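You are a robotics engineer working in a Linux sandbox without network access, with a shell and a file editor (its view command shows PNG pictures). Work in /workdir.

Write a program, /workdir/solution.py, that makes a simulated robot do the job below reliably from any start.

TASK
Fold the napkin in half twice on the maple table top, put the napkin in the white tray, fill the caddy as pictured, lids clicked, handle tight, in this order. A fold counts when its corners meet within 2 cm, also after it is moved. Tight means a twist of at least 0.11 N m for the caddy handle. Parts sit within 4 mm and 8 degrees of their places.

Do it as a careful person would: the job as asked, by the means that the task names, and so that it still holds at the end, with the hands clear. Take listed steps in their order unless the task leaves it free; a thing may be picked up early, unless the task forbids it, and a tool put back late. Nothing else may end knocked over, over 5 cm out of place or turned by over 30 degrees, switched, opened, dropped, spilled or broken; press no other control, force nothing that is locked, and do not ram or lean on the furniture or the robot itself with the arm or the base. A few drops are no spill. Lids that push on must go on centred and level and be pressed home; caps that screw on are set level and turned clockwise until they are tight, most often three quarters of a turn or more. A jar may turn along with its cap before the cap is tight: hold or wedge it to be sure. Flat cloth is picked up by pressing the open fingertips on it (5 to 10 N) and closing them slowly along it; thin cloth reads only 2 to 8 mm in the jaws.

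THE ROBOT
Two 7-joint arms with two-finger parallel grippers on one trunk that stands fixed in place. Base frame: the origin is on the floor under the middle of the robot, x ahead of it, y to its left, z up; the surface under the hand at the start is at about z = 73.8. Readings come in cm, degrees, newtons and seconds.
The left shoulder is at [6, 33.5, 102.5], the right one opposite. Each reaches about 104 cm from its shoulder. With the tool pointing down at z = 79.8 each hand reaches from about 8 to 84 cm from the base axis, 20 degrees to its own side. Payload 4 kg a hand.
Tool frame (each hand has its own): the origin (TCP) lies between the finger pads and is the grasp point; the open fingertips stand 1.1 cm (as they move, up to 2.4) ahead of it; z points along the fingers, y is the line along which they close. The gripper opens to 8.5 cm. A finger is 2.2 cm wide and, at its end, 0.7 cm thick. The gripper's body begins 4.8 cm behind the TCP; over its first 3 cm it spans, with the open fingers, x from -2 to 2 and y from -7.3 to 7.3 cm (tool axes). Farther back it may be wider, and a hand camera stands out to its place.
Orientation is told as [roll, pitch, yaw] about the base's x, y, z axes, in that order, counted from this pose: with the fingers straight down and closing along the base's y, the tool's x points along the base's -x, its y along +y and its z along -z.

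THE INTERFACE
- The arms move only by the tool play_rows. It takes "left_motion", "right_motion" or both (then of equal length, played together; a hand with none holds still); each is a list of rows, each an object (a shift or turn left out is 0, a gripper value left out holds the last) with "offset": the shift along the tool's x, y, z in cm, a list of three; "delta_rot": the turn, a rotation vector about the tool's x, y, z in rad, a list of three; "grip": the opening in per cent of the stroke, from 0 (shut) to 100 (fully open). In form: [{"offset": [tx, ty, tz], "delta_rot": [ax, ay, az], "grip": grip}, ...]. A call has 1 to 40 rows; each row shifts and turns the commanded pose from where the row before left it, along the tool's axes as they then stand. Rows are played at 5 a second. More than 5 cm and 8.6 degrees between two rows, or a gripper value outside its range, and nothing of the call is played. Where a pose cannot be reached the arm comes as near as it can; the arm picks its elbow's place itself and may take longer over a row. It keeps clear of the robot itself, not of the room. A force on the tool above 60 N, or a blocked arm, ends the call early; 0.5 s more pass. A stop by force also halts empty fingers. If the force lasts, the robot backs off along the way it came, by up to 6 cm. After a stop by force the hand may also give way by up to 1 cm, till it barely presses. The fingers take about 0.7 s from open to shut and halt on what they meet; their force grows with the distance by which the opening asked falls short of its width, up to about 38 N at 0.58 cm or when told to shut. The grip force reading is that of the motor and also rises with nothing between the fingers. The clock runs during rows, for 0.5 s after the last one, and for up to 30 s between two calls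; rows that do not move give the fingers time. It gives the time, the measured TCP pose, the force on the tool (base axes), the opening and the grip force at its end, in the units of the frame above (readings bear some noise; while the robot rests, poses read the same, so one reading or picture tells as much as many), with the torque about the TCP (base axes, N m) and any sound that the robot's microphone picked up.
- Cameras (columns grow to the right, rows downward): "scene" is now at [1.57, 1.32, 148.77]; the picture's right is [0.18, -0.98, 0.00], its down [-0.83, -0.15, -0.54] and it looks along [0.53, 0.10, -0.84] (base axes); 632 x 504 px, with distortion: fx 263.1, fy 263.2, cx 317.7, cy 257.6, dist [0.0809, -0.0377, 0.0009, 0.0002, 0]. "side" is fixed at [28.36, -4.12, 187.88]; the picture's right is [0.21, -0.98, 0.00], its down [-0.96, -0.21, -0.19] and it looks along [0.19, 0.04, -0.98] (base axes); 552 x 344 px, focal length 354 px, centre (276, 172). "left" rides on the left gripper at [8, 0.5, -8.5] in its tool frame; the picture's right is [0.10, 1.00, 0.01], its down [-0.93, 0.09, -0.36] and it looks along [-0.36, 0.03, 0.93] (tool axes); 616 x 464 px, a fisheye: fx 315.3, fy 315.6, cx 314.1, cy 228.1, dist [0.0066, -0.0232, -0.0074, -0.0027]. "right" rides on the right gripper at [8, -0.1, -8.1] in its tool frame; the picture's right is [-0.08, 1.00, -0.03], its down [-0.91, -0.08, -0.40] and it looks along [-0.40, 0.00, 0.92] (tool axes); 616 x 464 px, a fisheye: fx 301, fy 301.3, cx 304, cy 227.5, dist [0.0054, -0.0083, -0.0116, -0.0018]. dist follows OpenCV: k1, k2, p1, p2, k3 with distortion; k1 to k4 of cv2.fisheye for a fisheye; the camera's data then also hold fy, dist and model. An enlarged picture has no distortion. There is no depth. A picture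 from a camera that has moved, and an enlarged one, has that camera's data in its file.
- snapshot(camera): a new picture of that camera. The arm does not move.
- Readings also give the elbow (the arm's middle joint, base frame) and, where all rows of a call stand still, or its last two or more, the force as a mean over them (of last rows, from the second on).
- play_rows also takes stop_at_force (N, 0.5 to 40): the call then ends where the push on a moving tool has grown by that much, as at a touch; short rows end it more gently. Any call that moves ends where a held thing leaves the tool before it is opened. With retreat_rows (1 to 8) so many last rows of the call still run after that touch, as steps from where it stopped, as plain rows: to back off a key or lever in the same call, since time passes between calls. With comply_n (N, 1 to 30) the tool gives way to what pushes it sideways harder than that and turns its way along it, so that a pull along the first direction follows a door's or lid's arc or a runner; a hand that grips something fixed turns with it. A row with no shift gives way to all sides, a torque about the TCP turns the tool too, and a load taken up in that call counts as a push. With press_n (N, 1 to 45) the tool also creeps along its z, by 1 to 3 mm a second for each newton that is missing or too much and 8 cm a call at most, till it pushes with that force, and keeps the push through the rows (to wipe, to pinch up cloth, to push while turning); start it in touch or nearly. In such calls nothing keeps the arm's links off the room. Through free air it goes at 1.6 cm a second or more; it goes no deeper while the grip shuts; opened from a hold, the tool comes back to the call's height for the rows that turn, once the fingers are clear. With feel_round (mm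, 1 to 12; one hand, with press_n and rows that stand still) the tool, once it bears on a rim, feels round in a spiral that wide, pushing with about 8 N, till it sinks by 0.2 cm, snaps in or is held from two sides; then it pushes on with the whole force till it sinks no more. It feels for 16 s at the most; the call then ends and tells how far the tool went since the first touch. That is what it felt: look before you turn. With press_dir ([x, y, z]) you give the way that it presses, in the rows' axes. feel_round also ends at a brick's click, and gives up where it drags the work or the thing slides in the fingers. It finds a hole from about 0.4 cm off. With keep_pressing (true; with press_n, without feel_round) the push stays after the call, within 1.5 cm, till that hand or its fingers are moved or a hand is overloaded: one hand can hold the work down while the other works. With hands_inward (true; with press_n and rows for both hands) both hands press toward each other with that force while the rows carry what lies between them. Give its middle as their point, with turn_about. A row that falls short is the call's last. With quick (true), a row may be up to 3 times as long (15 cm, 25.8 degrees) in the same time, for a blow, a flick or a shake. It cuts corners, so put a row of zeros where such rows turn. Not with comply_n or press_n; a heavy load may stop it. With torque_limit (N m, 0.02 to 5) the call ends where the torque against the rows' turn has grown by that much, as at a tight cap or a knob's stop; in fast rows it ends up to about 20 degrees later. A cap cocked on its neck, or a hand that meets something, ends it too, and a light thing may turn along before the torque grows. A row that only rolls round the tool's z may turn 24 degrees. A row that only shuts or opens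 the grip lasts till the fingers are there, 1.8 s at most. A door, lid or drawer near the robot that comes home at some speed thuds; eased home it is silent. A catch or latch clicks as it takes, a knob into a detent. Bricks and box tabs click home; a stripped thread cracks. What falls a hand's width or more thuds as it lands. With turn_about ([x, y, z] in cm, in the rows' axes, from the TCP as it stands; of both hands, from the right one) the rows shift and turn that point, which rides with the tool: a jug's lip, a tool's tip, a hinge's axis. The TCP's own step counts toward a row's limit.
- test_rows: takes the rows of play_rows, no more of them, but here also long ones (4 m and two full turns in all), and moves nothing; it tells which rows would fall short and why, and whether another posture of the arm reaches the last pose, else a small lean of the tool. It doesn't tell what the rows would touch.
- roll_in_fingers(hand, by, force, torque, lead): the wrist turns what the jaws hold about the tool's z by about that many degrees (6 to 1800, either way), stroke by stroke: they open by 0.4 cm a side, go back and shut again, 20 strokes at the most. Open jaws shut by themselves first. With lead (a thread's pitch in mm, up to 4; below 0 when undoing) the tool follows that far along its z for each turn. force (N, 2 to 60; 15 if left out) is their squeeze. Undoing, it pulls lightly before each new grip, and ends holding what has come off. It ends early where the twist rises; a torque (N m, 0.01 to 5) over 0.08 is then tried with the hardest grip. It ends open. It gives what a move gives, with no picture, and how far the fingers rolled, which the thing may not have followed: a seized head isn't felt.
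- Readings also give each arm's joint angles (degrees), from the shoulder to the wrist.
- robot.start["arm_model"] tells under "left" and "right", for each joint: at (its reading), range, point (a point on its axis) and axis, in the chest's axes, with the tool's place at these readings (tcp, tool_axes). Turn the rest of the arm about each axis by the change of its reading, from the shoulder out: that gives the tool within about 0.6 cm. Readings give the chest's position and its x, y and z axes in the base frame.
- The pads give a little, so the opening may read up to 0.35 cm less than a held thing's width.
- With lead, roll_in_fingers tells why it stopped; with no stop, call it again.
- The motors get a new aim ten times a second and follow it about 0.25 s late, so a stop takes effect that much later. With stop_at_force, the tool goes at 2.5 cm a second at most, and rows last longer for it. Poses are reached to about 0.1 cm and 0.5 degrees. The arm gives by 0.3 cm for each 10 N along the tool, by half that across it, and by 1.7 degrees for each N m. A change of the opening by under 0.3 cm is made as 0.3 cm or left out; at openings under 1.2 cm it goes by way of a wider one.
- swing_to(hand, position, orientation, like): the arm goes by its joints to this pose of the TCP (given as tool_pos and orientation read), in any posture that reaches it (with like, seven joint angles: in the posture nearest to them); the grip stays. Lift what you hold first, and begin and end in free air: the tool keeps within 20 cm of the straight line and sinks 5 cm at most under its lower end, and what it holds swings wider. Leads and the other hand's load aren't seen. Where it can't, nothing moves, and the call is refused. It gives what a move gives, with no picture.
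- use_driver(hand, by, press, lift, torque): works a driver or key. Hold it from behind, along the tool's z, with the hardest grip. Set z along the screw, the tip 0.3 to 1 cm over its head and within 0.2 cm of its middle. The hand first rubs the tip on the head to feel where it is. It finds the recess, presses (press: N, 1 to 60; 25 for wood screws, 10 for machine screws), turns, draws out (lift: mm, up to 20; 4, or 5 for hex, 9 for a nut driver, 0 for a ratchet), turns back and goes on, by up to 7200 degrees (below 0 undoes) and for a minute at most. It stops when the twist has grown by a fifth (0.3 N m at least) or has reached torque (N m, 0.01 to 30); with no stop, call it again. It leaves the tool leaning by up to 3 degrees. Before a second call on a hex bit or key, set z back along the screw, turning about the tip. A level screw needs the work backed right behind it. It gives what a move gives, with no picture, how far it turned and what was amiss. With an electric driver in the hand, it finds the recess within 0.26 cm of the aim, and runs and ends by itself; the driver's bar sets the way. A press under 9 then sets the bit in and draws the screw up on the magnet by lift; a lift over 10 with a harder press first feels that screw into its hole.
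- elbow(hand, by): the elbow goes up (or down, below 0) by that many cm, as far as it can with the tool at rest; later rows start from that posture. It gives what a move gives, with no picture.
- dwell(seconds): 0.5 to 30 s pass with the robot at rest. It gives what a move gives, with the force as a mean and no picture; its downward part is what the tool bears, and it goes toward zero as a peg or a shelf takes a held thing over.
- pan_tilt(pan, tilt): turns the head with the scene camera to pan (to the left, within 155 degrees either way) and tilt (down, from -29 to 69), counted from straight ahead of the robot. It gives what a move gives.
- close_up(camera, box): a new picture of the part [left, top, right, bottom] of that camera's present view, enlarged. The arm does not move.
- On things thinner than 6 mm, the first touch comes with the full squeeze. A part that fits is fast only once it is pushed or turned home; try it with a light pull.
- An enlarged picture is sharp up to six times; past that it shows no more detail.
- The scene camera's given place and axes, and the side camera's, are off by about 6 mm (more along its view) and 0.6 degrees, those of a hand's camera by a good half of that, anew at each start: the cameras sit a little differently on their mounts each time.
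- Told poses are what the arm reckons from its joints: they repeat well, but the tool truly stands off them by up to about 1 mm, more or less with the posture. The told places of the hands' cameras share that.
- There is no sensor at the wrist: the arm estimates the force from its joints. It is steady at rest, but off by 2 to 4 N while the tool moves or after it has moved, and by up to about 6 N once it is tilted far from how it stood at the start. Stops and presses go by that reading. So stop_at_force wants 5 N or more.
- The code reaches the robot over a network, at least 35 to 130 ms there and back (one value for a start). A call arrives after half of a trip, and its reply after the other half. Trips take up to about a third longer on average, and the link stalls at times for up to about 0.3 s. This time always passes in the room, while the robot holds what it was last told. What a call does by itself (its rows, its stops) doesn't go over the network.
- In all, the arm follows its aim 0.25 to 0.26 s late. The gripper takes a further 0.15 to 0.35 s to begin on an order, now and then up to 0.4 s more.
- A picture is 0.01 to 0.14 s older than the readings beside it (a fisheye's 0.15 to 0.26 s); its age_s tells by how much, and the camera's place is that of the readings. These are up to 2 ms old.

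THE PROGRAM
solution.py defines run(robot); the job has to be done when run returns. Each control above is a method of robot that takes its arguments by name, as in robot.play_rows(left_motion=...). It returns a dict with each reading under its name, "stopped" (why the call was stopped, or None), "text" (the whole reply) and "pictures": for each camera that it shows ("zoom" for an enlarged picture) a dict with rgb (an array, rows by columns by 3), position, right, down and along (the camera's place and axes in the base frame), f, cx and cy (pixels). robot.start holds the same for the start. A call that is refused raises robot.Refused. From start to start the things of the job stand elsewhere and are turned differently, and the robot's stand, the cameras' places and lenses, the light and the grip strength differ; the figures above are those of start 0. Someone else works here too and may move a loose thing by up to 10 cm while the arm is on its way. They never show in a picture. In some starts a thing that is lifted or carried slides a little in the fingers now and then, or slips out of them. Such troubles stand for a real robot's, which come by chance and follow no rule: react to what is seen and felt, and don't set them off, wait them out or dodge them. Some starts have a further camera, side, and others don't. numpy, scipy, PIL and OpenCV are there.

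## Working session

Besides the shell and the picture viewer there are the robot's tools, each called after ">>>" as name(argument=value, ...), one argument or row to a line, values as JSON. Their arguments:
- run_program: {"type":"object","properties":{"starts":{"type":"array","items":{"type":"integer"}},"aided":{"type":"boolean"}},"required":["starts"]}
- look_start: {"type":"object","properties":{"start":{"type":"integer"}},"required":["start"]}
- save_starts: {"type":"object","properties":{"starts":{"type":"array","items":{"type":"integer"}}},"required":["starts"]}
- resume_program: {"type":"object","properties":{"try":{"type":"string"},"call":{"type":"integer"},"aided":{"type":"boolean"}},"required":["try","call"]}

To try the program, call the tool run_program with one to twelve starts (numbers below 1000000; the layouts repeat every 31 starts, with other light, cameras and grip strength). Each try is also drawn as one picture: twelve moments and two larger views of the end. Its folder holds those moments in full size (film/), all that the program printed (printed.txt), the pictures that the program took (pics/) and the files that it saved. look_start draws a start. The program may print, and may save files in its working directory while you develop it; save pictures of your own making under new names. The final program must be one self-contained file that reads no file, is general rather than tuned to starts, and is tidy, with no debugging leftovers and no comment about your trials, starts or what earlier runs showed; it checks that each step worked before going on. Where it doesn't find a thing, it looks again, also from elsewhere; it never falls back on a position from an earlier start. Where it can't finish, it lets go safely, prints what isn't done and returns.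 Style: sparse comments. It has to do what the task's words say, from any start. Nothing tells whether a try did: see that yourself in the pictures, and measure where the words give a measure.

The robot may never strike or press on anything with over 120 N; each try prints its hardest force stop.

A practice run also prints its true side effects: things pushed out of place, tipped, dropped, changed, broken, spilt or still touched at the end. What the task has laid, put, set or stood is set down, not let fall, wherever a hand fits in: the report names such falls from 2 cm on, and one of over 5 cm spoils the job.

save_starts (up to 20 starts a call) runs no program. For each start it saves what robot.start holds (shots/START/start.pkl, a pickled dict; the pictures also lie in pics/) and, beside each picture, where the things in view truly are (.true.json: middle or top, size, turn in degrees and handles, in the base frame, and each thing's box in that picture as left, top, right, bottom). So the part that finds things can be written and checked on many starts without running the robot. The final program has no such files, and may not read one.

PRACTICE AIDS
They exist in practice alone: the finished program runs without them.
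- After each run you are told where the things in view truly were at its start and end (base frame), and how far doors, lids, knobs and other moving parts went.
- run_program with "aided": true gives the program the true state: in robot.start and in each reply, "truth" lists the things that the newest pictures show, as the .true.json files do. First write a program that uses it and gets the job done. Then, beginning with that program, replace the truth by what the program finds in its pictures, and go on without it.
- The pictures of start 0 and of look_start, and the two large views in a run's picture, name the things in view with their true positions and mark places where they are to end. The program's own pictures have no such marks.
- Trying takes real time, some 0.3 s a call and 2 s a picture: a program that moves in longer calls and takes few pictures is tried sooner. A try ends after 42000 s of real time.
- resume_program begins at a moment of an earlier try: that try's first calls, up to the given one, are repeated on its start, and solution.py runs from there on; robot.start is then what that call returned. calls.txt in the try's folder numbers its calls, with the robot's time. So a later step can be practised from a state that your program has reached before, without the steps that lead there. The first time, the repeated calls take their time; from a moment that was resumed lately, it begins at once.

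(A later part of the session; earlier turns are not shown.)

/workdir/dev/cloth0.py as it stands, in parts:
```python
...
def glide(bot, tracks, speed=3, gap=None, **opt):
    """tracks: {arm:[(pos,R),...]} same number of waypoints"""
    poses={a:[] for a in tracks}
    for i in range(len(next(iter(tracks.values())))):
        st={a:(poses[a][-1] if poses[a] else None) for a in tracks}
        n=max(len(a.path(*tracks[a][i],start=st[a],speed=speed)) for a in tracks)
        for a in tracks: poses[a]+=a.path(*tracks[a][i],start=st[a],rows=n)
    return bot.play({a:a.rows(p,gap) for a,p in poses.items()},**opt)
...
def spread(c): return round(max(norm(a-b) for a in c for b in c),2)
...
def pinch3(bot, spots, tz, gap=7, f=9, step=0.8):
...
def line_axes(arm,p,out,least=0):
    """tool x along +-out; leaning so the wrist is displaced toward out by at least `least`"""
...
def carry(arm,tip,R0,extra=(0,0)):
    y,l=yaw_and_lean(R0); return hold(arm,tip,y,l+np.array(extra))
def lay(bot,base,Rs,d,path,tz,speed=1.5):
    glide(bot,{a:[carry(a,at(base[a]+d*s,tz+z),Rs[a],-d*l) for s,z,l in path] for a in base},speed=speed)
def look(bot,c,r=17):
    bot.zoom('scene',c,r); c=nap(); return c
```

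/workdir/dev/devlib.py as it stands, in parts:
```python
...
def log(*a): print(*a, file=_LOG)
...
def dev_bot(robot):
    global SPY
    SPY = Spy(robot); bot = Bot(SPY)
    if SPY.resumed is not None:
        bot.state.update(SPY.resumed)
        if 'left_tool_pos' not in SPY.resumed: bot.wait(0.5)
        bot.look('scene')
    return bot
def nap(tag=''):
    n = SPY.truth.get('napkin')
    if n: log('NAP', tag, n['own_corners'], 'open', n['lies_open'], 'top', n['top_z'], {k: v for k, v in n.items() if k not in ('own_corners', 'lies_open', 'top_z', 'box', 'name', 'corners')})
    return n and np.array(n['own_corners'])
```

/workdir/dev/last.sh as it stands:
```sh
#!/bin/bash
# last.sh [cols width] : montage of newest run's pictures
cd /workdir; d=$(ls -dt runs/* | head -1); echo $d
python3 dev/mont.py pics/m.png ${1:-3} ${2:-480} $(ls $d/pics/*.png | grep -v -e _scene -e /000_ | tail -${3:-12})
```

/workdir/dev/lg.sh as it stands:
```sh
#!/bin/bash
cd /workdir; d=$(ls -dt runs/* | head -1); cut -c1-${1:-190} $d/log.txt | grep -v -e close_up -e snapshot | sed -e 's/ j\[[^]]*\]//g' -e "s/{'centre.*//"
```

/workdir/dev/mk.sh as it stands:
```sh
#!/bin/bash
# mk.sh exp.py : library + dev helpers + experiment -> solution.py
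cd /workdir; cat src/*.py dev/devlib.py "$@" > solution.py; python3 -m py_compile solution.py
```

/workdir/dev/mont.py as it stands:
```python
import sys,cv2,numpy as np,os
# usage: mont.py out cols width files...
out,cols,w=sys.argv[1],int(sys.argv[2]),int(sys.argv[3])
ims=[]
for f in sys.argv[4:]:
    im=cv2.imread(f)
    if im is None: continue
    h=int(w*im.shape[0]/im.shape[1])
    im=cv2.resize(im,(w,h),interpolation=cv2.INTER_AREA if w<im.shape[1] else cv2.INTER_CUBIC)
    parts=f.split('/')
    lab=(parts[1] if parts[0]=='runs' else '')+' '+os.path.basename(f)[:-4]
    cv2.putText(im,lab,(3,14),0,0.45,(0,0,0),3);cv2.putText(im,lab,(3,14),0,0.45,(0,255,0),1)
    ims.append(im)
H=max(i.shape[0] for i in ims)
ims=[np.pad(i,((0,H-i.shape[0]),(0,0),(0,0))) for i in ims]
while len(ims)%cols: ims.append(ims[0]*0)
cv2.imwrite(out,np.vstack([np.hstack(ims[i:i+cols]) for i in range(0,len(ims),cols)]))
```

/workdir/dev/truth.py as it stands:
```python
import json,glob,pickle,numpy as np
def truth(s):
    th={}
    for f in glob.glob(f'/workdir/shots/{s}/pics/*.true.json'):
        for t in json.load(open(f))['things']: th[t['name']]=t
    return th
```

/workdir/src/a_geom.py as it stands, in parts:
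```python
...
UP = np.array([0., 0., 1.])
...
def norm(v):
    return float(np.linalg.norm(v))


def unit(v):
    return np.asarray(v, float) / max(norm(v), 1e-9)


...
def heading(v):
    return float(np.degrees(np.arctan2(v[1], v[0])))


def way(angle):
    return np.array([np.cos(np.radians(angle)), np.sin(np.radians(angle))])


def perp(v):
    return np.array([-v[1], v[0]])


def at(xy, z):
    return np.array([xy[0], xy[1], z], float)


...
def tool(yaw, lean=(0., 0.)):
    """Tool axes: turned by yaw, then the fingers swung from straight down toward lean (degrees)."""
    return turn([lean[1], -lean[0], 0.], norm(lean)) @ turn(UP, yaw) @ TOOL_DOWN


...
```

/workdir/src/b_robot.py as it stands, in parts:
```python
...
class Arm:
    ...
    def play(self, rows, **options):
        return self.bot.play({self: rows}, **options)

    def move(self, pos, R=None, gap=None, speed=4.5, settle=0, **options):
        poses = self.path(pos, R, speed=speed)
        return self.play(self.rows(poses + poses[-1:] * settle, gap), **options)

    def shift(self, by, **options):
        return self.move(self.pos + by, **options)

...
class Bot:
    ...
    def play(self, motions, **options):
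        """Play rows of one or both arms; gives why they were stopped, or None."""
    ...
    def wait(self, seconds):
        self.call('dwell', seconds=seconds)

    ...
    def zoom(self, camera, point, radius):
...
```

```bash
cd /workdir && dev/lg.sh; dev/last.sh 3 420; tail -1 $(ls -dt runs/* | head -1)/calls.txt | cut -c1-100
```

```text
  #2 play_rows  r18.1 t71.0 L [66.82, 35.4, 80.01] [21.0, -4.5, -160.7] F[-1.1, 1.4, 1.0] g0.12 R [37.11, 34.19, 79.99] [-7.3, 12.9, 179.3] F[-0.3, -0.4, -0.9
  #3 play_rows  r3.3 t72.6 L [66.8, 35.31, 79.96] [20.8, -4.5, -160.7] F[-0.7, 0.4, 0.4] g4.21 R [37.15, 34.14, 80.07] [-7.3, 12.9, 179.3] F[-0.8, -0.5, -0.4]
  #4 play_rows  r1.7 t74.2 L [66.84, 38.34, 92.0] [20.8, -4.5, -160.7] F[-0.2, 1.2, 1.2] g4.21 R [37.13, 37.18, 92.05] [-7.3, 12.8, 179.4] F[-0.8, 2.0, 0.2] g
NAP  [[66.4, 37.2, 77.1], [66.4, 10.4, 73.8], [35.7, 7.9, 73.8], [38.8, 39.6, 75.2]] open 0.92 top 77.3 
  #6 play_rows  r2.2 t78.5 R [49.5, 0.33, 88.73] [0.2, 0.1, -90.0] F[0.5, 0.3, -1.0] g7.08 
  #7 play_rows  r1.3 t80.5 R [49.59, 0.19, 77.89] [0.2, 0.1, -90.1] F[-0.4, 0.3, 0.1] g7.08 
  #8 play_rows  r1.6 t82.7 R [49.68, 0.22, 77.88] [0.2, 0.1, -90.0] F[-0.1, 0.9, -0.5] g3.57 
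  #9 play_rows  r1.6 t84.4 R [49.63, 0.22, 86.75] [0.0, 0.2, -90.0] F[0.0, 0.3, -0.6] g3.57 
  #10 play_rows  r2.3 t86.6 R [40.05, -13.87, 86.94] [0.0, 0.2, -90.0] F[0.1, 1.4, -0.4] g3.57 
  #11 play_rows  r1.0 t87.6 R [40.06, -13.84, 77.9] [0.0, 0.2, -90.0] F[0.0, 0.1, 2.2] g3.57 
  #12 play_rows  r1.4 t89.8 R [40.03, -13.96, 77.89] [0.0, 0.2, -90.0] F[0.4, 1.5, 0.0] g7.05 
  #13 play_rows  r0.9 t91.0 R [40.05, -14.02, 89.98] [0.2, 0.3, -90.1] F[-0.8, 0.8, -1.5] g7.05 
  #14 play_rows  r1.9 t94.7 L [63.15, 26.29, 83.94] [0.1, 0.3, -175.5] F[0.0, 0.6, -0.4] g4.99 R [36.35, 24.07, 83.71] [0.0, -0.4, -175.5] F[-0.2, 0.2, 0.8] g
  #15 play_rows  r1.4 t95.7 L [63.41, 26.59, 77.44] [-1.1, 0.2, -175.1] F[-3.6, 5.3, 21.4] g5.28 R [36.34, 24.08, 76.35] [0.1, 0.2, -175.0] F[-1.8, 2.4, 1.8] 
  #16 play_rows {'press_n': 7} r62.9 t119.3 L [63.34, 26.04, 76.31] [0.2, -0.1, -175.2] F[1.6, 0.6, 6.7] g2.84 R [36.48, 24.09, 76.22] [0.0, 0.4, -175.4] F[1.
NAP  [[70.2, 32.5, 76.7], [66.1, 9.0, 73.8], [34.3, 10.4, 73.8], [40.4, 37.5, 75.9]] open 0.8 top 77.7 
  #18 play_rows  r3.6 t120.8 L [63.04, 26.18, 81.56] [0.0, -0.1, -175.3] F[-0.7, 1.5, 0.4] g2.84 R [36.37, 23.89, 81.28] [0.2, 0.1, -175.4] F[1.0, -0.2, -1.7]
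NAP  [[70.6, 32.3, 76.2], [66.1, 8.9, 73.8], [34.3, 10.4, 73.8], [40.4, 37.7, 75.8]] open 0.81 top 77.3 
  #20 play_rows  r6.7 t130.3 L [67.99, 17.07, 78.7] [29.9, -2.5, -175.9] F[1.2, 0.6, 0.3] g2.84 R [39.58, 16.68, 79.04] [20.9, 5.2, -174.4] F[-0.4, 0.8, -0.7] 
  #21 play_rows  r1.1 t131.5 L [68.09, 19.35, 77.16] [34.9, -2.4, -176.1] F[0.1, 1.3, 0.8] g2.84 R [39.43, 18.71, 77.47] [20.8, 8.2, -174.0] F[-0.1, 2.8, 0.4] 
NAP  [[70.6, 32.3, 76.3], [66.1, 8.9, 73.8], [34.3, 10.4, 73.8], [40.4, 37.7, 75.8]] open 0.81 top 77.3 
pairs 23.95954924450792 28.04460732476032
  #23 play_rows  r3.8 t137.2 L [68.06, 19.28, 77.16] [34.8, -2.4, -176.2] F[0.0, 1.2, 0.8] g2.84 R [39.45, 18.71, 77.51] [20.8, 8.2, -174.0] F[-0.1, 2.7, 0.1] 
  #24 play_rows  r1.2 t138.4 L [68.07, 21.54, 80.5] [34.8, -2.7, -176.0] F[-1.9, -0.3, 1.1] g2.84 R [38.83, 20.09, 81.22] [20.7, 8.2, -174.0] F[0.7, -0.2, -2.
  #25 play_rows  r3.2 t142.6 L [51.96, 40.04, 94.98] [0.2, 0.1, -90.2] F[0.7, 1.9, 0.5] g2.84 R [45.0, -19.95, 95.06] [0.1, -0.1, 90.1] F[-0.3, 0.4, -0.3] g2.1
NAP  [[70.6, 32.3, 76.3], [66.1, 8.9, 73.8], [34.3, 10.4, 73.8], [40.4, 37.7, 75.8]] open 0.81 top 77.3 
pairs 23.95954924450792 28.04460732476032
  #27 dwell {'seconds': 0.5} r0.8 t143.8  
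runs/018_start0
67 143.8 s dwell
```

View /workdir/pics/m.png

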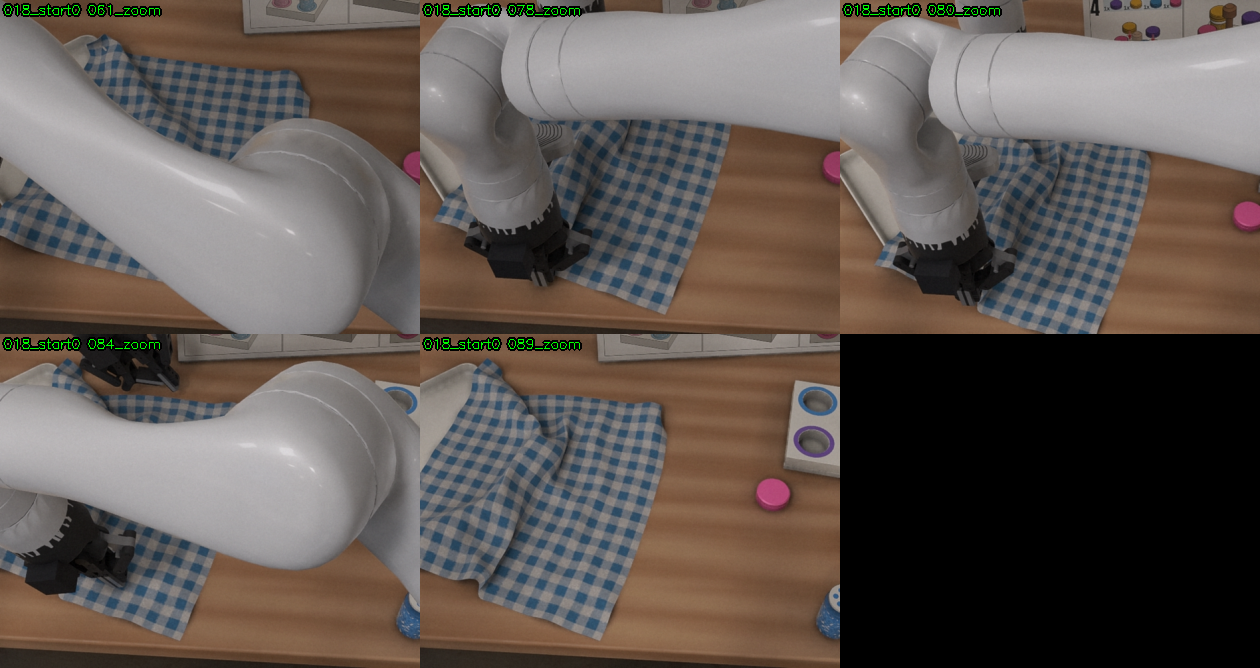

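```bash
cd /workdir && grep -e '#16' -e '#18' -e '#2 ' -e '#20' -e '#23' runs/018_start0/log.txt | cut -c1-520; sed -n '56,58p' runs/018_start0/calls.txt
```

```text
  #2 play_rows  r18.1 t71.0 L [66.82, 35.4, 80.01] [21.0, -4.5, -160.7] F[-1.1, 1.4, 1.0] g0.12 j[-26, 59, -27, 68, 2, 58, -11] R [37.11, 34.19, 79.99] [-7.3, 12.9, 179.3] F[-0.3, -0.4, -0.9] g0.17 j[59, 68, -32, 43, 44, 66, -86] 
  #16 play_rows {'press_n': 7} r62.9 t119.3 L [63.34, 26.04, 76.31] [0.2, -0.1, -175.2] F[1.6, 0.6, 6.7] g2.84 j[-2, 55, -18, 76, 18, 51, -24] R [36.48, 24.09, 76.22] [0.0, 0.4, -175.4] F[1.0, 0.6, 6.8] g0.03 j[50, 66, -32, 56, 33, 65, -74] 
  #18 play_rows  r3.6 t120.8 L [63.04, 26.18, 81.56] [0.0, -0.1, -175.3] F[-0.7, 1.5, 0.4] g2.84 j[-3, 50, -18, 75, 17, 57, -23] R [36.37, 23.89, 81.28] [0.2, 0.1, -175.4] F[1.0, -0.2, -1.7] g0.0 j[50, 62, -33, 54, 31, 71, -73] stopped in row 4 (left hand): the held thing left the tool; the commanded pose is now the measured one
  #20 play_rows  r6.7 t130.3 L [67.99, 17.07, 78.7] [29.9, -2.5, -175.9] F[1.2, 0.6, 0.3] g2.84 j[-15, 65, -35, 64, 2, 54, -7] R [39.58, 16.68, 79.04] [20.9, 5.2, -174.4] F[-0.4, 0.8, -0.7] g0.0 j[56, 68, -24, 46, 36, 88, -72] 
  #23 play_rows  r3.8 t137.2 L [68.06, 19.28, 77.16] [34.8, -2.4, -176.2] F[0.0, 1.2, 0.8] g2.84 j[-20, 69, -38, 65, 0, 54, -1] R [39.45, 18.71, 77.51] [20.8, 8.2, -174.0] F[-0.1, 2.7, 0.1] g2.12 j[59, 70, -23, 43, 37, 87, -73] 
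56 119.3 s play_rows
57 119.5 s close_up
58 120.8 s play_rows
```

```bash
cd /workdir
cat > dev/e11.py <<'EOF'
def run(robot):
    bot = dev_bot(robot); L,Rt=bot.arms
    tz=SPY.truth['maple table top']['top'][2]
    Rs={a:a.axes for a in bot.arms}
    X={a:a.tip[0] for a in bot.arms}
    def rep(tag):
        bot.look('left'); c=np.array(SPY.truth['napkin']['own_corners'])
        log(tag,'len %.1f'%norm(c[1]-c[2]),'c1',c[1]-[0,L.tip[1],tz],'c2',c[2]-[0,Rt.tip[1],tz],'y %.1f z %.1f %.1f'%(L.tip[1],L.tip[2]-tz,Rt.tip[2]-tz))
    def go(path,speed):
        glide(bot,{a:[carry(a,[X[a],y,tz+z+(1.0 if a is L else 0)],Rs[a]) for y,z in path] for a in bot.arms},speed=speed)
    for sgn,slope,speed in [(1,0.4,1.5),(-1,0.4,1.5),(-1,0.7,1.5),(1,0.7,3),(1,1.0,1.5),(-1,1.0,1.5),(1,2,1.5),(1,0.4,3)]:
        y0=11-7*sgn
        go([(11,32),(y0,32)],2); bot.wait(1.5); rep('HANG'); 
        s=6/slope
        go([(y0+sgn*min(s,12),32-slope*min(s,12)),(y0+sgn*16,18)],speed); rep(f'LAND {sgn} {slope} {speed}')
EOF
dev/mk.sh dev/cloth0.py dev/e11.py
```

```text
(no output)
```

>>> resume_program(
  try="012_start0",
  call=40,
  aided=true,
)

```text
start 0: the program ran to its end; ended at 136 s after 41 calls; force stops 0; side effects: ws napkin is still touched; picture: runs/019_start0/film.png
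truly, at the start (base frame, cm): napkin middle [58.8, 9.7, 75.5], its own corners [[51.7, 19.1, 73.9], [52.2, 12.8, 74.0], [70.7, -1.1, 73.8], [52.4, 11.7, 75.3]], 29% lying open; maple table top top [65.0, 47.8, 73.8], turned -85.0 degrees; tray top [54.9, 37.4, 74.2], turned -43.0 degrees; sprinkle caddy middle [66.1, -14.7, 75.6], turned 87.0 degrees; pink sprinkle shaker middle [48.4, -32.0, 76.8], turned -78.0 degrees; blue sprinkle shaker middle [49.6, 0.3, 76.8], turned 144.0 degrees; yellow sprinkle shaker middle [64.6, -24.9, 76.8], turned 72.0 degrees; purple sprinkle shaker middle [41.8, -23.1, 76.8], turned -140.0 degrees; pink shaker lid middle [55.4, -6.7, 74.5], turned -41.0 degrees; blue shaker lid middle [52.1, -25.4, 74.5], turned -132.0 degrees; yellow shaker lid middle [50.4, -17.3, 74.5], turned -33.0 degrees; purple shaker lid middle [74.0, -31.8, 74.5], turned -22.0 degrees; caddy handle middle [42.2, -31.2, 75.2], turned -63.0 degrees; white tray middle [54.9, 37.4, 74.8], turned -43.0 degrees
truly, at the end (base frame, cm): napkin middle [53.1, 20.0, 81.3], its own corners [[65.2, 20.6, 92.6], [67.3, 17.6, 73.8], [36.2, 15.1, 73.8], [37.6, 20.9, 90.5]], 29% lying open; maple table top top [65.0, 47.8, 73.8], turned -85.0 degrees; tray top [54.9, 37.4, 74.2], turned -43.0 degrees; sprinkle caddy middle [66.1, -14.7, 75.6], turned 87.0 degrees; pink sprinkle shaker middle [48.4, -32.0, 76.8], turned -78.0 degrees; blue sprinkle shaker middle [49.6, 0.3, 76.8], turned 144.0 degrees; yellow sprinkle shaker middle [64.6, -24.9, 76.8], turned 72.0 degrees; purple sprinkle shaker middle [41.8, -23.1, 76.8], turned -140.0 degrees; pink shaker lid middle [55.4, -6.7, 74.5], turned -41.0 degrees; blue shaker lid middle [52.1, -25.4, 74.5], turned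 -132.0 degrees; yellow shaker lid middle [50.4, -17.3, 74.5], turned -33.0 degrees; purple shaker lid middle [74.0, -31.8, 74.5], turned -22.0 degrees; caddy handle middle [42.2, -31.2, 75.2], turned -63.0 degrees; white tray middle [54.9, 37.4, 74.8], turned -43.0 degrees; caddy leaflet middle [88.1, -0.4, 87.0], turned -77.0 degrees; white pack middle [39.8, 54.5, 74.8], turned -83.0 degrees
```

```bash
cd /workdir && dev/lg.sh | grep -v '#'; dev/last.sh 4 310 16
```

```text
HANG len 31.1 c1 [68.2   2.16  4.6 ] c2 [37.1  0.7  4.1] y 4.0 z 33.0 32.0
LAND 1 0.4 1.5 len 31.0 c1 [67.3  -2.76  0.  ] c2 [36.5  -6.12  0.  ] y 20.0 z 19.0 18.0
HANG len 31.4 c1 [67.9   3.04  4.7 ] c2 [36.6  0.1  4.2] y 18.0 z 33.0 32.1
LAND -1 0.4 1.5 len 31.7 c1 [68.5   5.88  0.4 ] c2 [36.8   6.54  0.  ] y 2.0 z 19.1 18.0
HANG len 31.1 c1 [68.    3.02  4.7 ] c2 [36.9   1.61  4.1 ] y 18.0 z 33.0 32.0
LAND -1 0.7 1.5 len 31.7 c1 [68.3  10.66  0.4 ] c2 [36.6   9.61  0.3 ] y 1.9 z 19.1 17.9
HANG len 31.2 c1 [68.2  2.5  4.7] c2 [37.1   0.58  4.  ] y 4.0 z 32.9 32.0
LAND 1 0.7 3 len 30.2 c1 [66.3  -5.23  0.1 ] c2 [ 36.7  -11.25   0.  ] y 19.9 z 19.1 18.0
HANG len 31.3 c1 [68.3   2.29  4.7 ] c2 [37.1  -0.13  3.9 ] y 4.0 z 32.9 31.9
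LAND 1 1.0 1.5 len 31.2 c1 [67.5  -8.58  0.  ] c2 [ 36.5  -11.97   0.  ] y 20.0 z 19.0 18.1
HANG len 31.4 c1 [68.    3.43  4.9 ] c2 [36.8   0.28  3.9 ] y 18.1 z 33.1 31.9
LAND -1 1.0 1.5 len 31.8 c1 [68.1  12.49  0.5 ] c2 [36.3 11.3  0. ] y 2.0 z 18.9 18.1
HANG len 31.4 c1 [68.4   2.32  4.8 ] c2 [37.1   0.38  3.9 ] y 4.1 z 33.0 32.0
LAND 1 2 1.5 len 32.1 c1 [ 68.9  -13.18   0.  ] c2 [ 36.8  -14.22   0.  ] y 20.0 z 19.0 18.0
HANG len 31.8 c1 [68.6  2.   4.6] c2 [36.9 -0.2  4.1] y 4.0 z 33.0 32.0
LAND 1 0.4 3 len 31.2 c1 [67.3  -2.35  0.  ] c2 [36.2  -5.01  0.  ] y 20.0 z 19.0 18.1
runs/019_start0
```

View /workdir/pics/m.png

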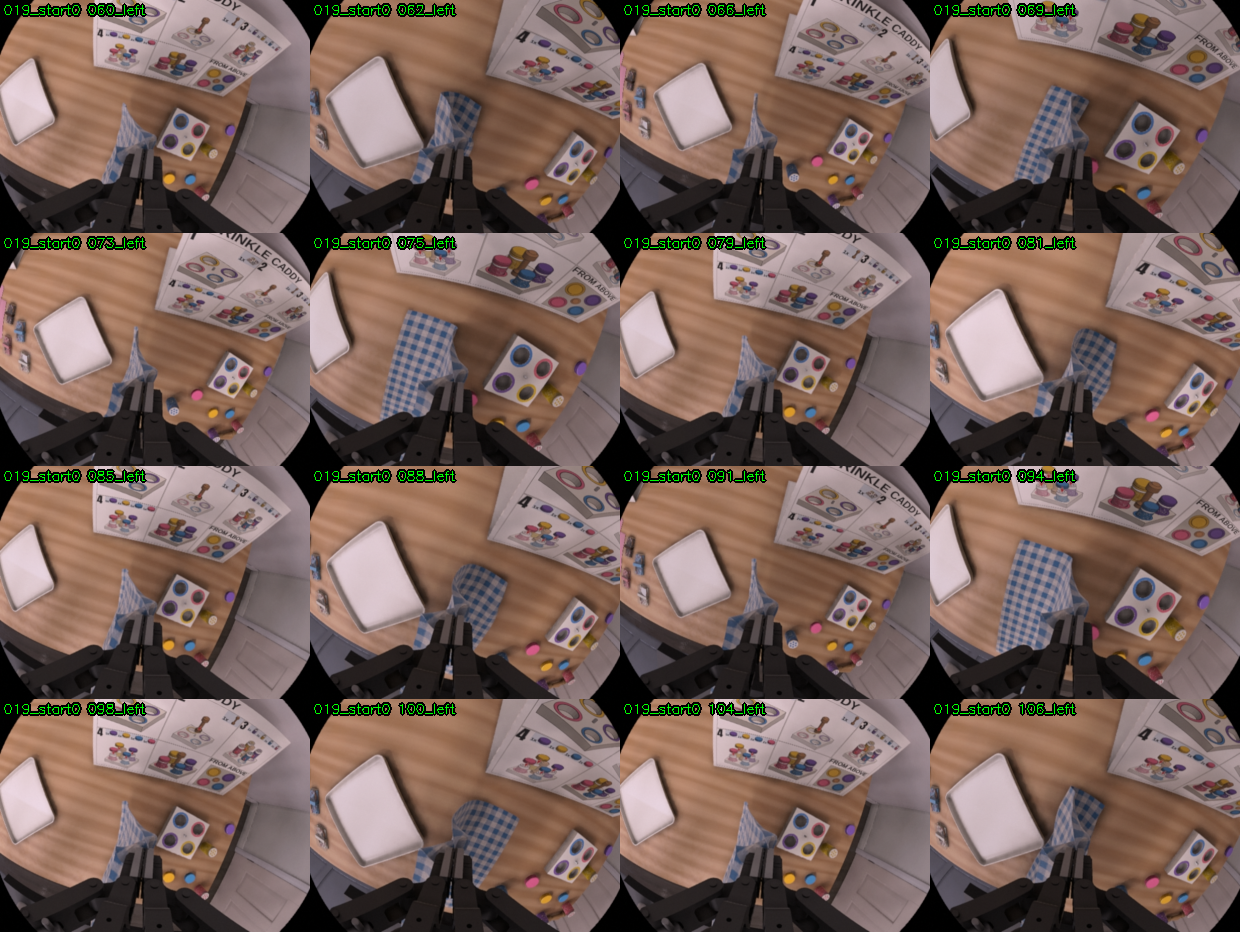

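```bash
cd /workdir
cat > dev/e12.py <<'EOF'
def run(robot):
    bot = dev_bot(robot); L,Rt=bot.arms
    tz=SPY.truth['maple table top']['top'][2]
    c=nap(); e=unit(c[1,:2]-c[2,:2]); u=-perp(e)
    def insp():
        L.move([62,29,82],tool(-90,way(-90)*35),gap=8.5); bot.zoom('left',c[0]+[-1,-2,-1],6); return nap()
    insp()
    Rt.move(at(c[1,:2]-e*17+u*11,tz+8),tool(180,e*15),gap=0); Rt.move(at(c[1,:2]-e*17+u*11,tz+3.2))
    Rt.play([{},{}],press_n=8,keep_pressing=True)
    for (a,b,f) in [((6,7),(0.5,0.5),3),((7,2),(0,1),4),((1.5,6),(1.5,0),5)]:
        p,q=[c[1,:2]-e*i+u*j for i,j in (a,b)]
        R=tool(heading(q-p)-90)
        L.move(at(p,tz+7),R,gap=0); L.move(at(p,tz+3))
        n=int(norm(q-p)/0.6)
        L.play([{},{}]+[{'offset':(R.T@at(q-p,0)/n).tolist()}]*n,press_n=f)
        L.shift([0,0,6]); insp()
EOF
dev/mk.sh dev/cloth0.py dev/e12.py
```

```text
(no output)
```

>>> resume_program(
  try="013_start0",
  call=51,
  aided=true,
)

```text
start 0: the program ran to its end; ended at 128 s after 24 calls; force stops 0; side effects: ws napkin is still touched; picture: runs/020_start0/film.png
truly, at the start (base frame, cm): napkin middle [58.8, 9.7, 75.5], its own corners [[51.7, 19.1, 73.9], [52.2, 12.8, 74.0], [70.7, -1.1, 73.8], [52.4, 11.7, 75.3]], 29% lying open; maple table top top [65.0, 47.8, 73.8], turned -85.0 degrees; tray top [54.9, 37.4, 74.2], turned -43.0 degrees; sprinkle caddy middle [66.1, -14.7, 75.6], turned 87.0 degrees; pink sprinkle shaker middle [48.4, -32.0, 76.8], turned -78.0 degrees; blue sprinkle shaker middle [49.6, 0.3, 76.8], turned 144.0 degrees; yellow sprinkle shaker middle [64.6, -24.9, 76.8], turned 72.0 degrees; purple sprinkle shaker middle [41.8, -23.1, 76.8], turned -140.0 degrees; pink shaker lid middle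 [55.4, -6.7, 74.5], turned -41.0 degrees; blue shaker lid middle [52.1, -25.4, 74.5], turned -132.0 degrees; yellow shaker lid middle [50.4, -17.3, 74.5], turned -33.0 degrees; purple shaker lid middle [74.0, -31.8, 74.5], turned -22.0 degrees; caddy handle middle [42.2, -31.2, 75.2], turned -63.0 degrees; white tray middle [54.9, 37.4, 74.8], turned -43.0 degrees
truly, at the end (base frame, cm): napkin middle [52.0, 13.1, 74.1], its own corners [[59.5, 25.4, 74.4], [64.3, 24.6, 73.8], [35.4, 17.4, 73.8], [38.9, 19.1, 73.9]], 46% lying open; maple table top top [65.0, 47.8, 73.8], turned -85.0 degrees; tray top [54.9, 37.4, 74.2], turned -43.0 degrees; sprinkle caddy middle [66.1, -14.7, 75.6], turned 87.0 degrees; pink sprinkle shaker middle [48.4, -32.0, 76.8], turned -78.0 degrees; blue sprinkle shaker middle [49.6, 0.3, 76.8], turned 144.0 degrees; yellow sprinkle shaker middle [64.6, -24.9, 76.8], turned 72.0 degrees; purple sprinkle shaker middle [41.8, -23.1, 76.8], turned -140.0 degrees; pink shaker lid middle [55.4, -6.7, 74.5], turned -41.0 degrees; blue shaker lid middle [52.1, -25.4, 74.5], turned -132.0 degrees; yellow shaker lid middle [50.4, -17.3, 74.5], turned -33.0 degrees; purple shaker lid middle [74.0, -31.8, 74.5], turned -22.0 degrees; caddy handle middle [42.2, -31.2, 75.2], turned -63.0 degrees; white tray middle [54.9, 37.4, 74.8], turned -43.0 degrees; blue pack middle [50.0, 59.4, 74.8], turned -77.0 degrees; white pack middle [39.8, 54.5, 74.8], turned -83.0 degrees
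```

```bash
cd /workdir && dev/lg.sh | grep -e NAP -e press; dev/last.sh 2 560 16
```

```text
NAP  [[64.5, 19.6, 75.3], [66.5, 20.2, 73.8], [34.9, 17.9, 73.8], [35.7, 16.3, 73.9]] open 0.5 top 75.4 
NAP  [[64.5, 19.6, 75.3], [66.5, 20.2, 73.8], [34.9, 17.9, 73.8], [35.7, 16.3, 73.9]] open 0.5 top 75.4 
  #6 play_rows {'press_n': 8, 'keep_pressing': True} r2.3 t85.2 R [50.45, 8.07, 76.44] [-0.8, 14.7, 180.0] F[-1.2, 1.5, 3.5] g0.0 
  #9 play_rows {'press_n': 3} r14.1 t92.7 L [65.87, 19.33, 76.33] [-0.1, -0.1, -35.9] F[-1.8, -1.6, 4.6] g0.0 
NAP  [[66.3, 22.3, 75.2], [66.9, 22.0, 73.8], [35.5, 17.7, 73.8], [36.7, 16.9, 73.9]] open 0.49 top 75.4 
  #15 play_rows {'press_n': 4} r13.1 t103.5 L [66.29, 18.92, 76.32] [-0.3, -0.1, -77.8] F[-5.4, -2.7, 4.2] g0.0 
NAP  [[61.2, 21.1, 74.8], [67.5, 21.1, 73.8], [36.1, 18.6, 73.8], [39.9, 19.9, 73.9]] open 0.47 top 76.2 
  #21 play_rows {'press_n': 5} r9.5 t119.2 L [64.94, 19.89, 76.36] [-0.2, -0.2, 4.3] F[-2.1, -1.3, 5.5] g0.0 
NAP  [[59.5, 25.4, 74.4], [64.3, 24.6, 73.8], [35.4, 17.4, 73.8], [38.9, 19.1, 73.9]] open 0.46 top 76.7 
runs/020_start0
```

View /workdir/pics/m.png

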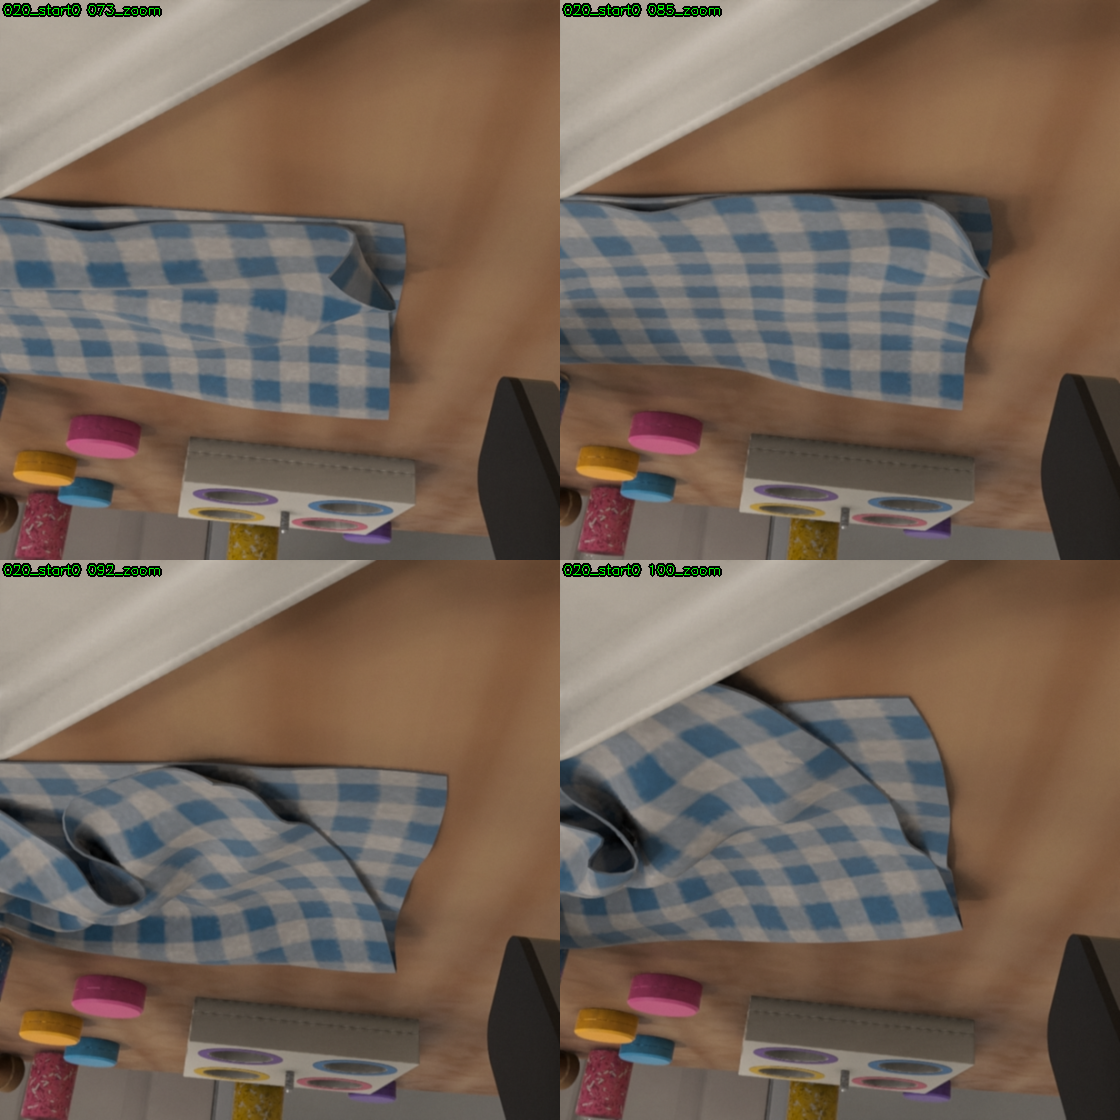

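```bash
cd /workdir
cat > dev/e13.py <<'EOF'
def run(robot):
    bot = dev_bot(robot); L,Rt=bot.arms
    tz=SPY.truth['maple table top']['top'][2]
    c=c0=nap()
    e=unit(c[1,:2]-c[2,:2]); u=-perp(e)
    m=(c[1,:2]+c[2,:2])/2
    spots={L:m+u*4,Rt:m+u*14}
    Rs={L:line_axes(L,at(spots[L],tz),-u,15),Rt:line_axes(Rt,at(spots[Rt],tz),u,15)}
    pinch3(bot,{a:(spots[a],Rs[a]) for a in spots},tz,gap=8,f=10,step=0.8)
    def rep(tag,z=75):
        bot.zoom('scene',[51,12,z],15); c=np.array(SPY.truth['napkin']['own_corners'])
        log(tag,spread(c),' '.join(str(((p-L.tip)@np.array([at(e,0),at(-u,0),UP]).T).round(1)) for p in c))
    rep('PINCH')
    for sgn,path in [(-1,[(-8,13,0),(-6,9,0),(-2,5,10),(4,2,25),(6,1.2,30)]),(1,[(-8,13,0),(-6,9,0),(-2,5,10),(4,2,25),(6,1.2,30)]),
                     (-1,[(-12,14,10),(-6,10,20),(0,5,30),(6,1.2,30)]),(1,[(-12,14,10),(-6,10,20),(0,5,30),(6,1.2,30)])]:
        lay(bot,spots,Rs,e*sgn,[(0,15,0),(path[0][0],16,0)],tz,2); bot.wait(1)
        rep('HANG',83)
        lay(bot,spots,Rs,e*sgn,path,tz); rep(f'LAND {sgn}')
EOF
dev/mk.sh dev/cloth0.py dev/e13.py
```

```text
(no output)
```

>>> resume_program(
  try="013_start0",
  call=51,
  aided=true,
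)

```text
start 0: the program ran to its end; ended at 129 s after 25 calls; force stops 0; side effects: ws napkin is still touched; picture: runs/021_start0/film.png
truly, at the start (base frame, cm): napkin middle [58.8, 9.7, 75.5], its own corners [[51.7, 19.1, 73.9], [52.2, 12.8, 74.0], [70.7, -1.1, 73.8], [52.4, 11.7, 75.3]], 29% lying open; maple table top top [65.0, 47.8, 73.8], turned -85.0 degrees; tray top [54.9, 37.4, 74.2], turned -43.0 degrees; sprinkle caddy middle [66.1, -14.7, 75.6], turned 87.0 degrees; pink sprinkle shaker middle [48.4, -32.0, 76.8], turned -78.0 degrees; blue sprinkle shaker middle [49.6, 0.3, 76.8], turned 144.0 degrees; yellow sprinkle shaker middle [64.6, -24.9, 76.8], turned 72.0 degrees; purple sprinkle shaker middle [41.8, -23.1, 76.8], turned -140.0 degrees; pink shaker lid middle [55.4, -6.7, 74.5], turned -41.0 degrees; blue shaker lid middle [52.1, -25.4, 74.5], turned -132.0 degrees; yellow shaker lid middle [50.4, -17.3, 74.5], turned -33.0 degrees; purple shaker lid middle [74.0, -31.8, 74.5], turned -22.0 degrees; caddy handle middle [42.2, -31.2, 75.2], turned -63.0 degrees; white tray middle [54.9, 37.4, 74.8], turned -43.0 degrees
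truly, at the end (base frame, cm): napkin middle [52.3, 11.4, 74.4], its own corners [[44.9, 18.6, 73.8], [44.1, 18.3, 73.8], [43.9, 17.8, 73.9], [45.4, 17.9, 74.3]], 22% lying open; maple table top top [65.0, 47.8, 73.8], turned -85.0 degrees; tray top [54.9, 37.4, 74.2], turned -43.0 degrees; sprinkle caddy middle [66.1, -14.7, 75.6], turned 87.0 degrees; pink sprinkle shaker middle [48.4, -32.0, 76.8], turned -78.0 degrees; blue sprinkle shaker middle [49.6, 0.2, 76.8], turned 144.0 degrees; yellow sprinkle shaker middle [64.6, -24.9, 76.8], turned 72.0 degrees; purple sprinkle shaker middle [41.8, -23.1, 76.8], turned -140.0 degrees; pink shaker lid middle [55.4, -6.7, 74.5], turned -41.0 degrees; blue shaker lid middle [52.1, -25.4, 74.5], turned -132.0 degrees; yellow shaker lid middle [50.4, -17.3, 74.5], turned -33.0 degrees; purple shaker lid middle [74.0, -31.8, 74.5], turned -22.0 degrees; caddy handle middle [42.2, -31.2, 75.2], turned -63.0 degrees; white tray middle [54.9, 37.4, 74.8], turned -43.0 degrees; caddy leaflet middle [88.1, -0.4, 87.0], turned -77.0 degrees; white pack middle [39.8, 54.5, 74.8], turned -83.0 degrees
```

```bash
cd /workdir && dev/lg.sh 330 | grep -e HANG -e LAND -e PINCH -e press -e stop; dev/last.sh 3 420 16
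```

```text
  #4 play_rows {'press_n': 10} r35.0 t89.2 L [51.22, 15.37, 76.47] [0.2, -15.0, -85.6] F[0.0, -0.1, 11.6] g0.29 R [51.84, 5.02, 76.44] [0.0, -15.4, 94.2] F[-0.3, 2.5, 10.6] g0.43 
PINCH 25.38 [10.6  4.1  1.2] [12.4  4.  -0.4] [-13.    3.9  -0.4] [-11.3   3.3  -0.2]
HANG 5.32 [  3.5   3.4 -11.5] [  1.7   3.5 -13. ] [ -0.4   3.  -13.3] [ -1.7   2.3 -11.2]
LAND -1 3.37 [11.9  4.1  0.1] [12.4  3.9 -1.2] [10.7  3.6 -1.2] [ 9.   3.4 -1.2]
HANG 5.4 [  2.7   3.6 -11.9] [  1.5   3.5 -12.9] [ -0.1   3.  -12.8] [ -2.5   2.7 -10.7]
LAND 1 1.73 [-11.6   2.9  -1. ] [-12.6   3.   -1.2] [-12.5   3.   -1.1] [-11.2   3.1  -0.2]
HANG 3.62 [  0.2   3.5 -12.8] [  0.1   3.6 -13. ] [ -0.6   3.  -13. ] [ -2.6   3.1 -10.7]
LAND -1 2.84 [12.8  3.9 -1. ] [12.7  3.9 -1.1] [12.5  3.1 -1.2] [10.   3.7 -1.2]
HANG 4.96 [  1.2   3.8 -12.9] [  0.2   3.7 -13.1] [ -0.7   3.  -13.2] [ -3.2   2.8 -10.8]
LAND 1 1.56 [-11.8   3.9  -1.2] [-12.7   3.6  -1.2] [-12.9   3.1  -1.1] [-11.4   3.1  -0.7]
runs/021_start0
```

View /workdir/pics/m.png

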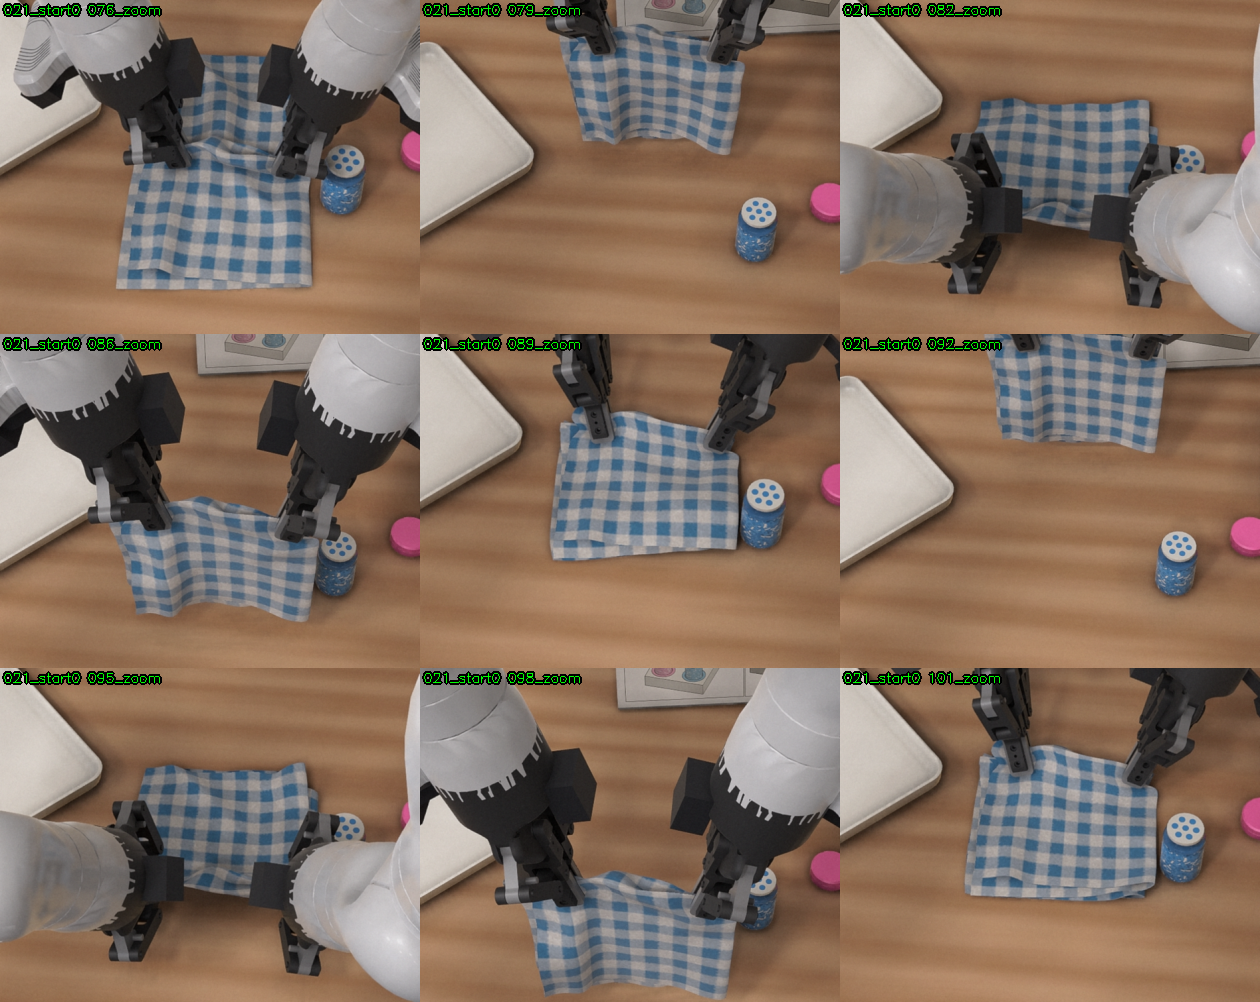

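```bash
cd /workdir
python3 - <<'EOF'
import sys; sys.path.insert(0,'/workdir/dev')
from truth import *
for s in range(31):
    t=truth(s); h=t.get('caddy handle'); c=t['sprinkle caddy']
    print(s,'caddy',c['centre'][:2],c['yaw'],'handle',h and (h['centre'][:2],h['yaw']), c['size'], h and h['size'])
EOF
```

```text
0 caddy [66.1, -14.7] 87.0 handle ([42.2, -31.2], -63.0) [13.0, 13.0, 3.6] [2.8, 2.8, 9.2]
1 caddy [68.5, -27.4] -76.0 handle ([76.4, -39.6], 22.0) [13.0, 13.0, 3.6] [2.8, 2.8, 9.2]
2 caddy [68.1, -23.0] -84.0 handle ([77.9, -22.4], 101.0) [13.0, 13.0, 3.6] [2.8, 2.8, 9.2]
3 caddy [62.2, -24.9] -109.0 handle ([69.2, -36.0], 47.0) [13.0, 13.0, 3.6] [2.8, 2.8, 9.2]
4 caddy [61.1, -32.4] -84.0 handle ([45.1, -25.3], 67.0) [13.0, 13.0, 3.6] [2.8, 2.8, 9.2]
5 caddy [62.0, -17.8] 108.0 handle ([66.2, -31.6], -30.0) [13.0, 13.0, 3.6] [2.8, 2.8, 9.2]
6 caddy [72.4, -17.9] -84.0 handle ([52.4, -5.2], -102.0) [13.0, 13.0, 3.6] [2.8, 2.8, 9.2]
7 caddy [59.4, -24.5] -103.0 handle ([48.9, -36.0], 99.0) [13.0, 13.0, 3.6] [2.8, 2.8, 9.2]
8 caddy [61.5, -16.3] -91.0 handle ([41.0, -26.6], 49.0) [13.0, 13.0, 3.6] [2.8, 2.8, 9.2]
9 caddy [68.4, -21.2] 166.0 handle ([78.6, -32.3], 112.0) [13.0, 13.0, 3.6] [2.8, 2.8, 9.2]
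10 caddy [69.2, -35.9] -104.0 handle ([66.8, -53.4], -138.0) [13.0, 13.0, 3.6] [2.8, 2.8, 9.2]
11 caddy [69.5, -20.1] -74.0 handle ([76.5, -37.6], 173.0) [13.0, 13.0, 3.6] [2.8, 2.8, 9.2]
12 caddy [64.3, -6.5] -101.0 handle ([52.0, -23.2], -102.0) [13.0, 13.0, 3.6] [2.8, 2.8, 9.2]
13 caddy [60.3, -31.7] -85.0 handle ([69.2, -40.5], 52.0) [13.0, 13.0, 3.6] [2.8, 2.8, 9.2]
14 caddy [72.2, -33.7] -34.0 handle ([62.3, -47.5], -121.0) [13.0, 13.0, 3.6] [2.8, 2.8, 9.2]
15 caddy [74.8, -18.7] -90.0 handle ([69.6, -34.9], 85.0) [13.0, 13.0, 3.6] [2.8, 2.8, 9.2]
16 caddy [60.8, -32.4] -86.0 handle ([45.4, -40.8], -132.0) [13.0, 13.0, 3.6] [2.8, 2.8, 9.2]
17 caddy [62.5, -21.9] 179.0 handle ([70.9, -40.4], 50.0) [13.0, 13.0, 3.6] [2.8, 2.8, 9.2]
18 caddy [72.9, -18.5] -173.0 handle ([57.2, -20.8], -149.0) [13.0, 13.0, 3.6] [2.8, 2.8, 9.2]
19 caddy [75.4, -19.9] -97.0 handle ([62.9, -14.0], -71.0) [13.0, 13.0, 3.6] [2.8, 2.8, 9.2]
20 caddy [70.2, -24.5] -90.0 handle ([82.6, -43.1], 33.0) [13.0, 13.0, 3.6] [2.8, 2.8, 9.2]
21 caddy [62.1, -15.8] -87.0 handle ([67.1, -30.2], -148.0) [13.0, 13.0, 3.6] [2.8, 2.8, 9.2]
22 caddy [75.0, 35.0] 18.0 handle ([74.0, 13.7], -34.0) [13.0, 13.0, 3.6] [2.8, 2.8, 9.2]
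23 caddy [53.8, -25.2] -103.0 handle ([46.6, -33.9], 124.0) [13.0, 13.0, 3.6] [2.8, 2.8, 9.2]
24 caddy [62.0, -13.5] -110.0 handle ([73.6, -21.2], 78.0) [13.0, 13.0, 3.6] [2.8, 2.8, 9.2]
25 caddy [69.8, -22.6] -88.0 handle ([88.5, -41.1], -16.0) [13.0, 13.0, 3.6] [2.8, 2.8, 9.2]
26 caddy [69.1, -32.5] 28.0 handle ([44.6, -32.4], 10.0) [13.0, 13.0, 3.6] [2.8, 2.8, 9.2]
27 caddy [64.3, -8.5] -106.0 handle ([61.3, -28.6], -6.0) [13.0, 13.0, 3.6] [2.8, 2.8, 9.2]
28 caddy [76.1, -24.5] -72.0 handle ([72.1, -38.3], 138.0) [13.0, 13.0, 3.6] [2.8, 2.8, 9.2]
29 caddy [51.9, -22.0] -96.0 handle ([29.9, -31.8], 25.0) [13.0, 13.0, 3.6] [2.8, 2.8, 9.2]
30 caddy [72.6, 34.2] -56.0 handle ([80.2, 24.0], -154.0) [13.0, 13.0, 3.6] [2.8, 2.8, 9.2]
```

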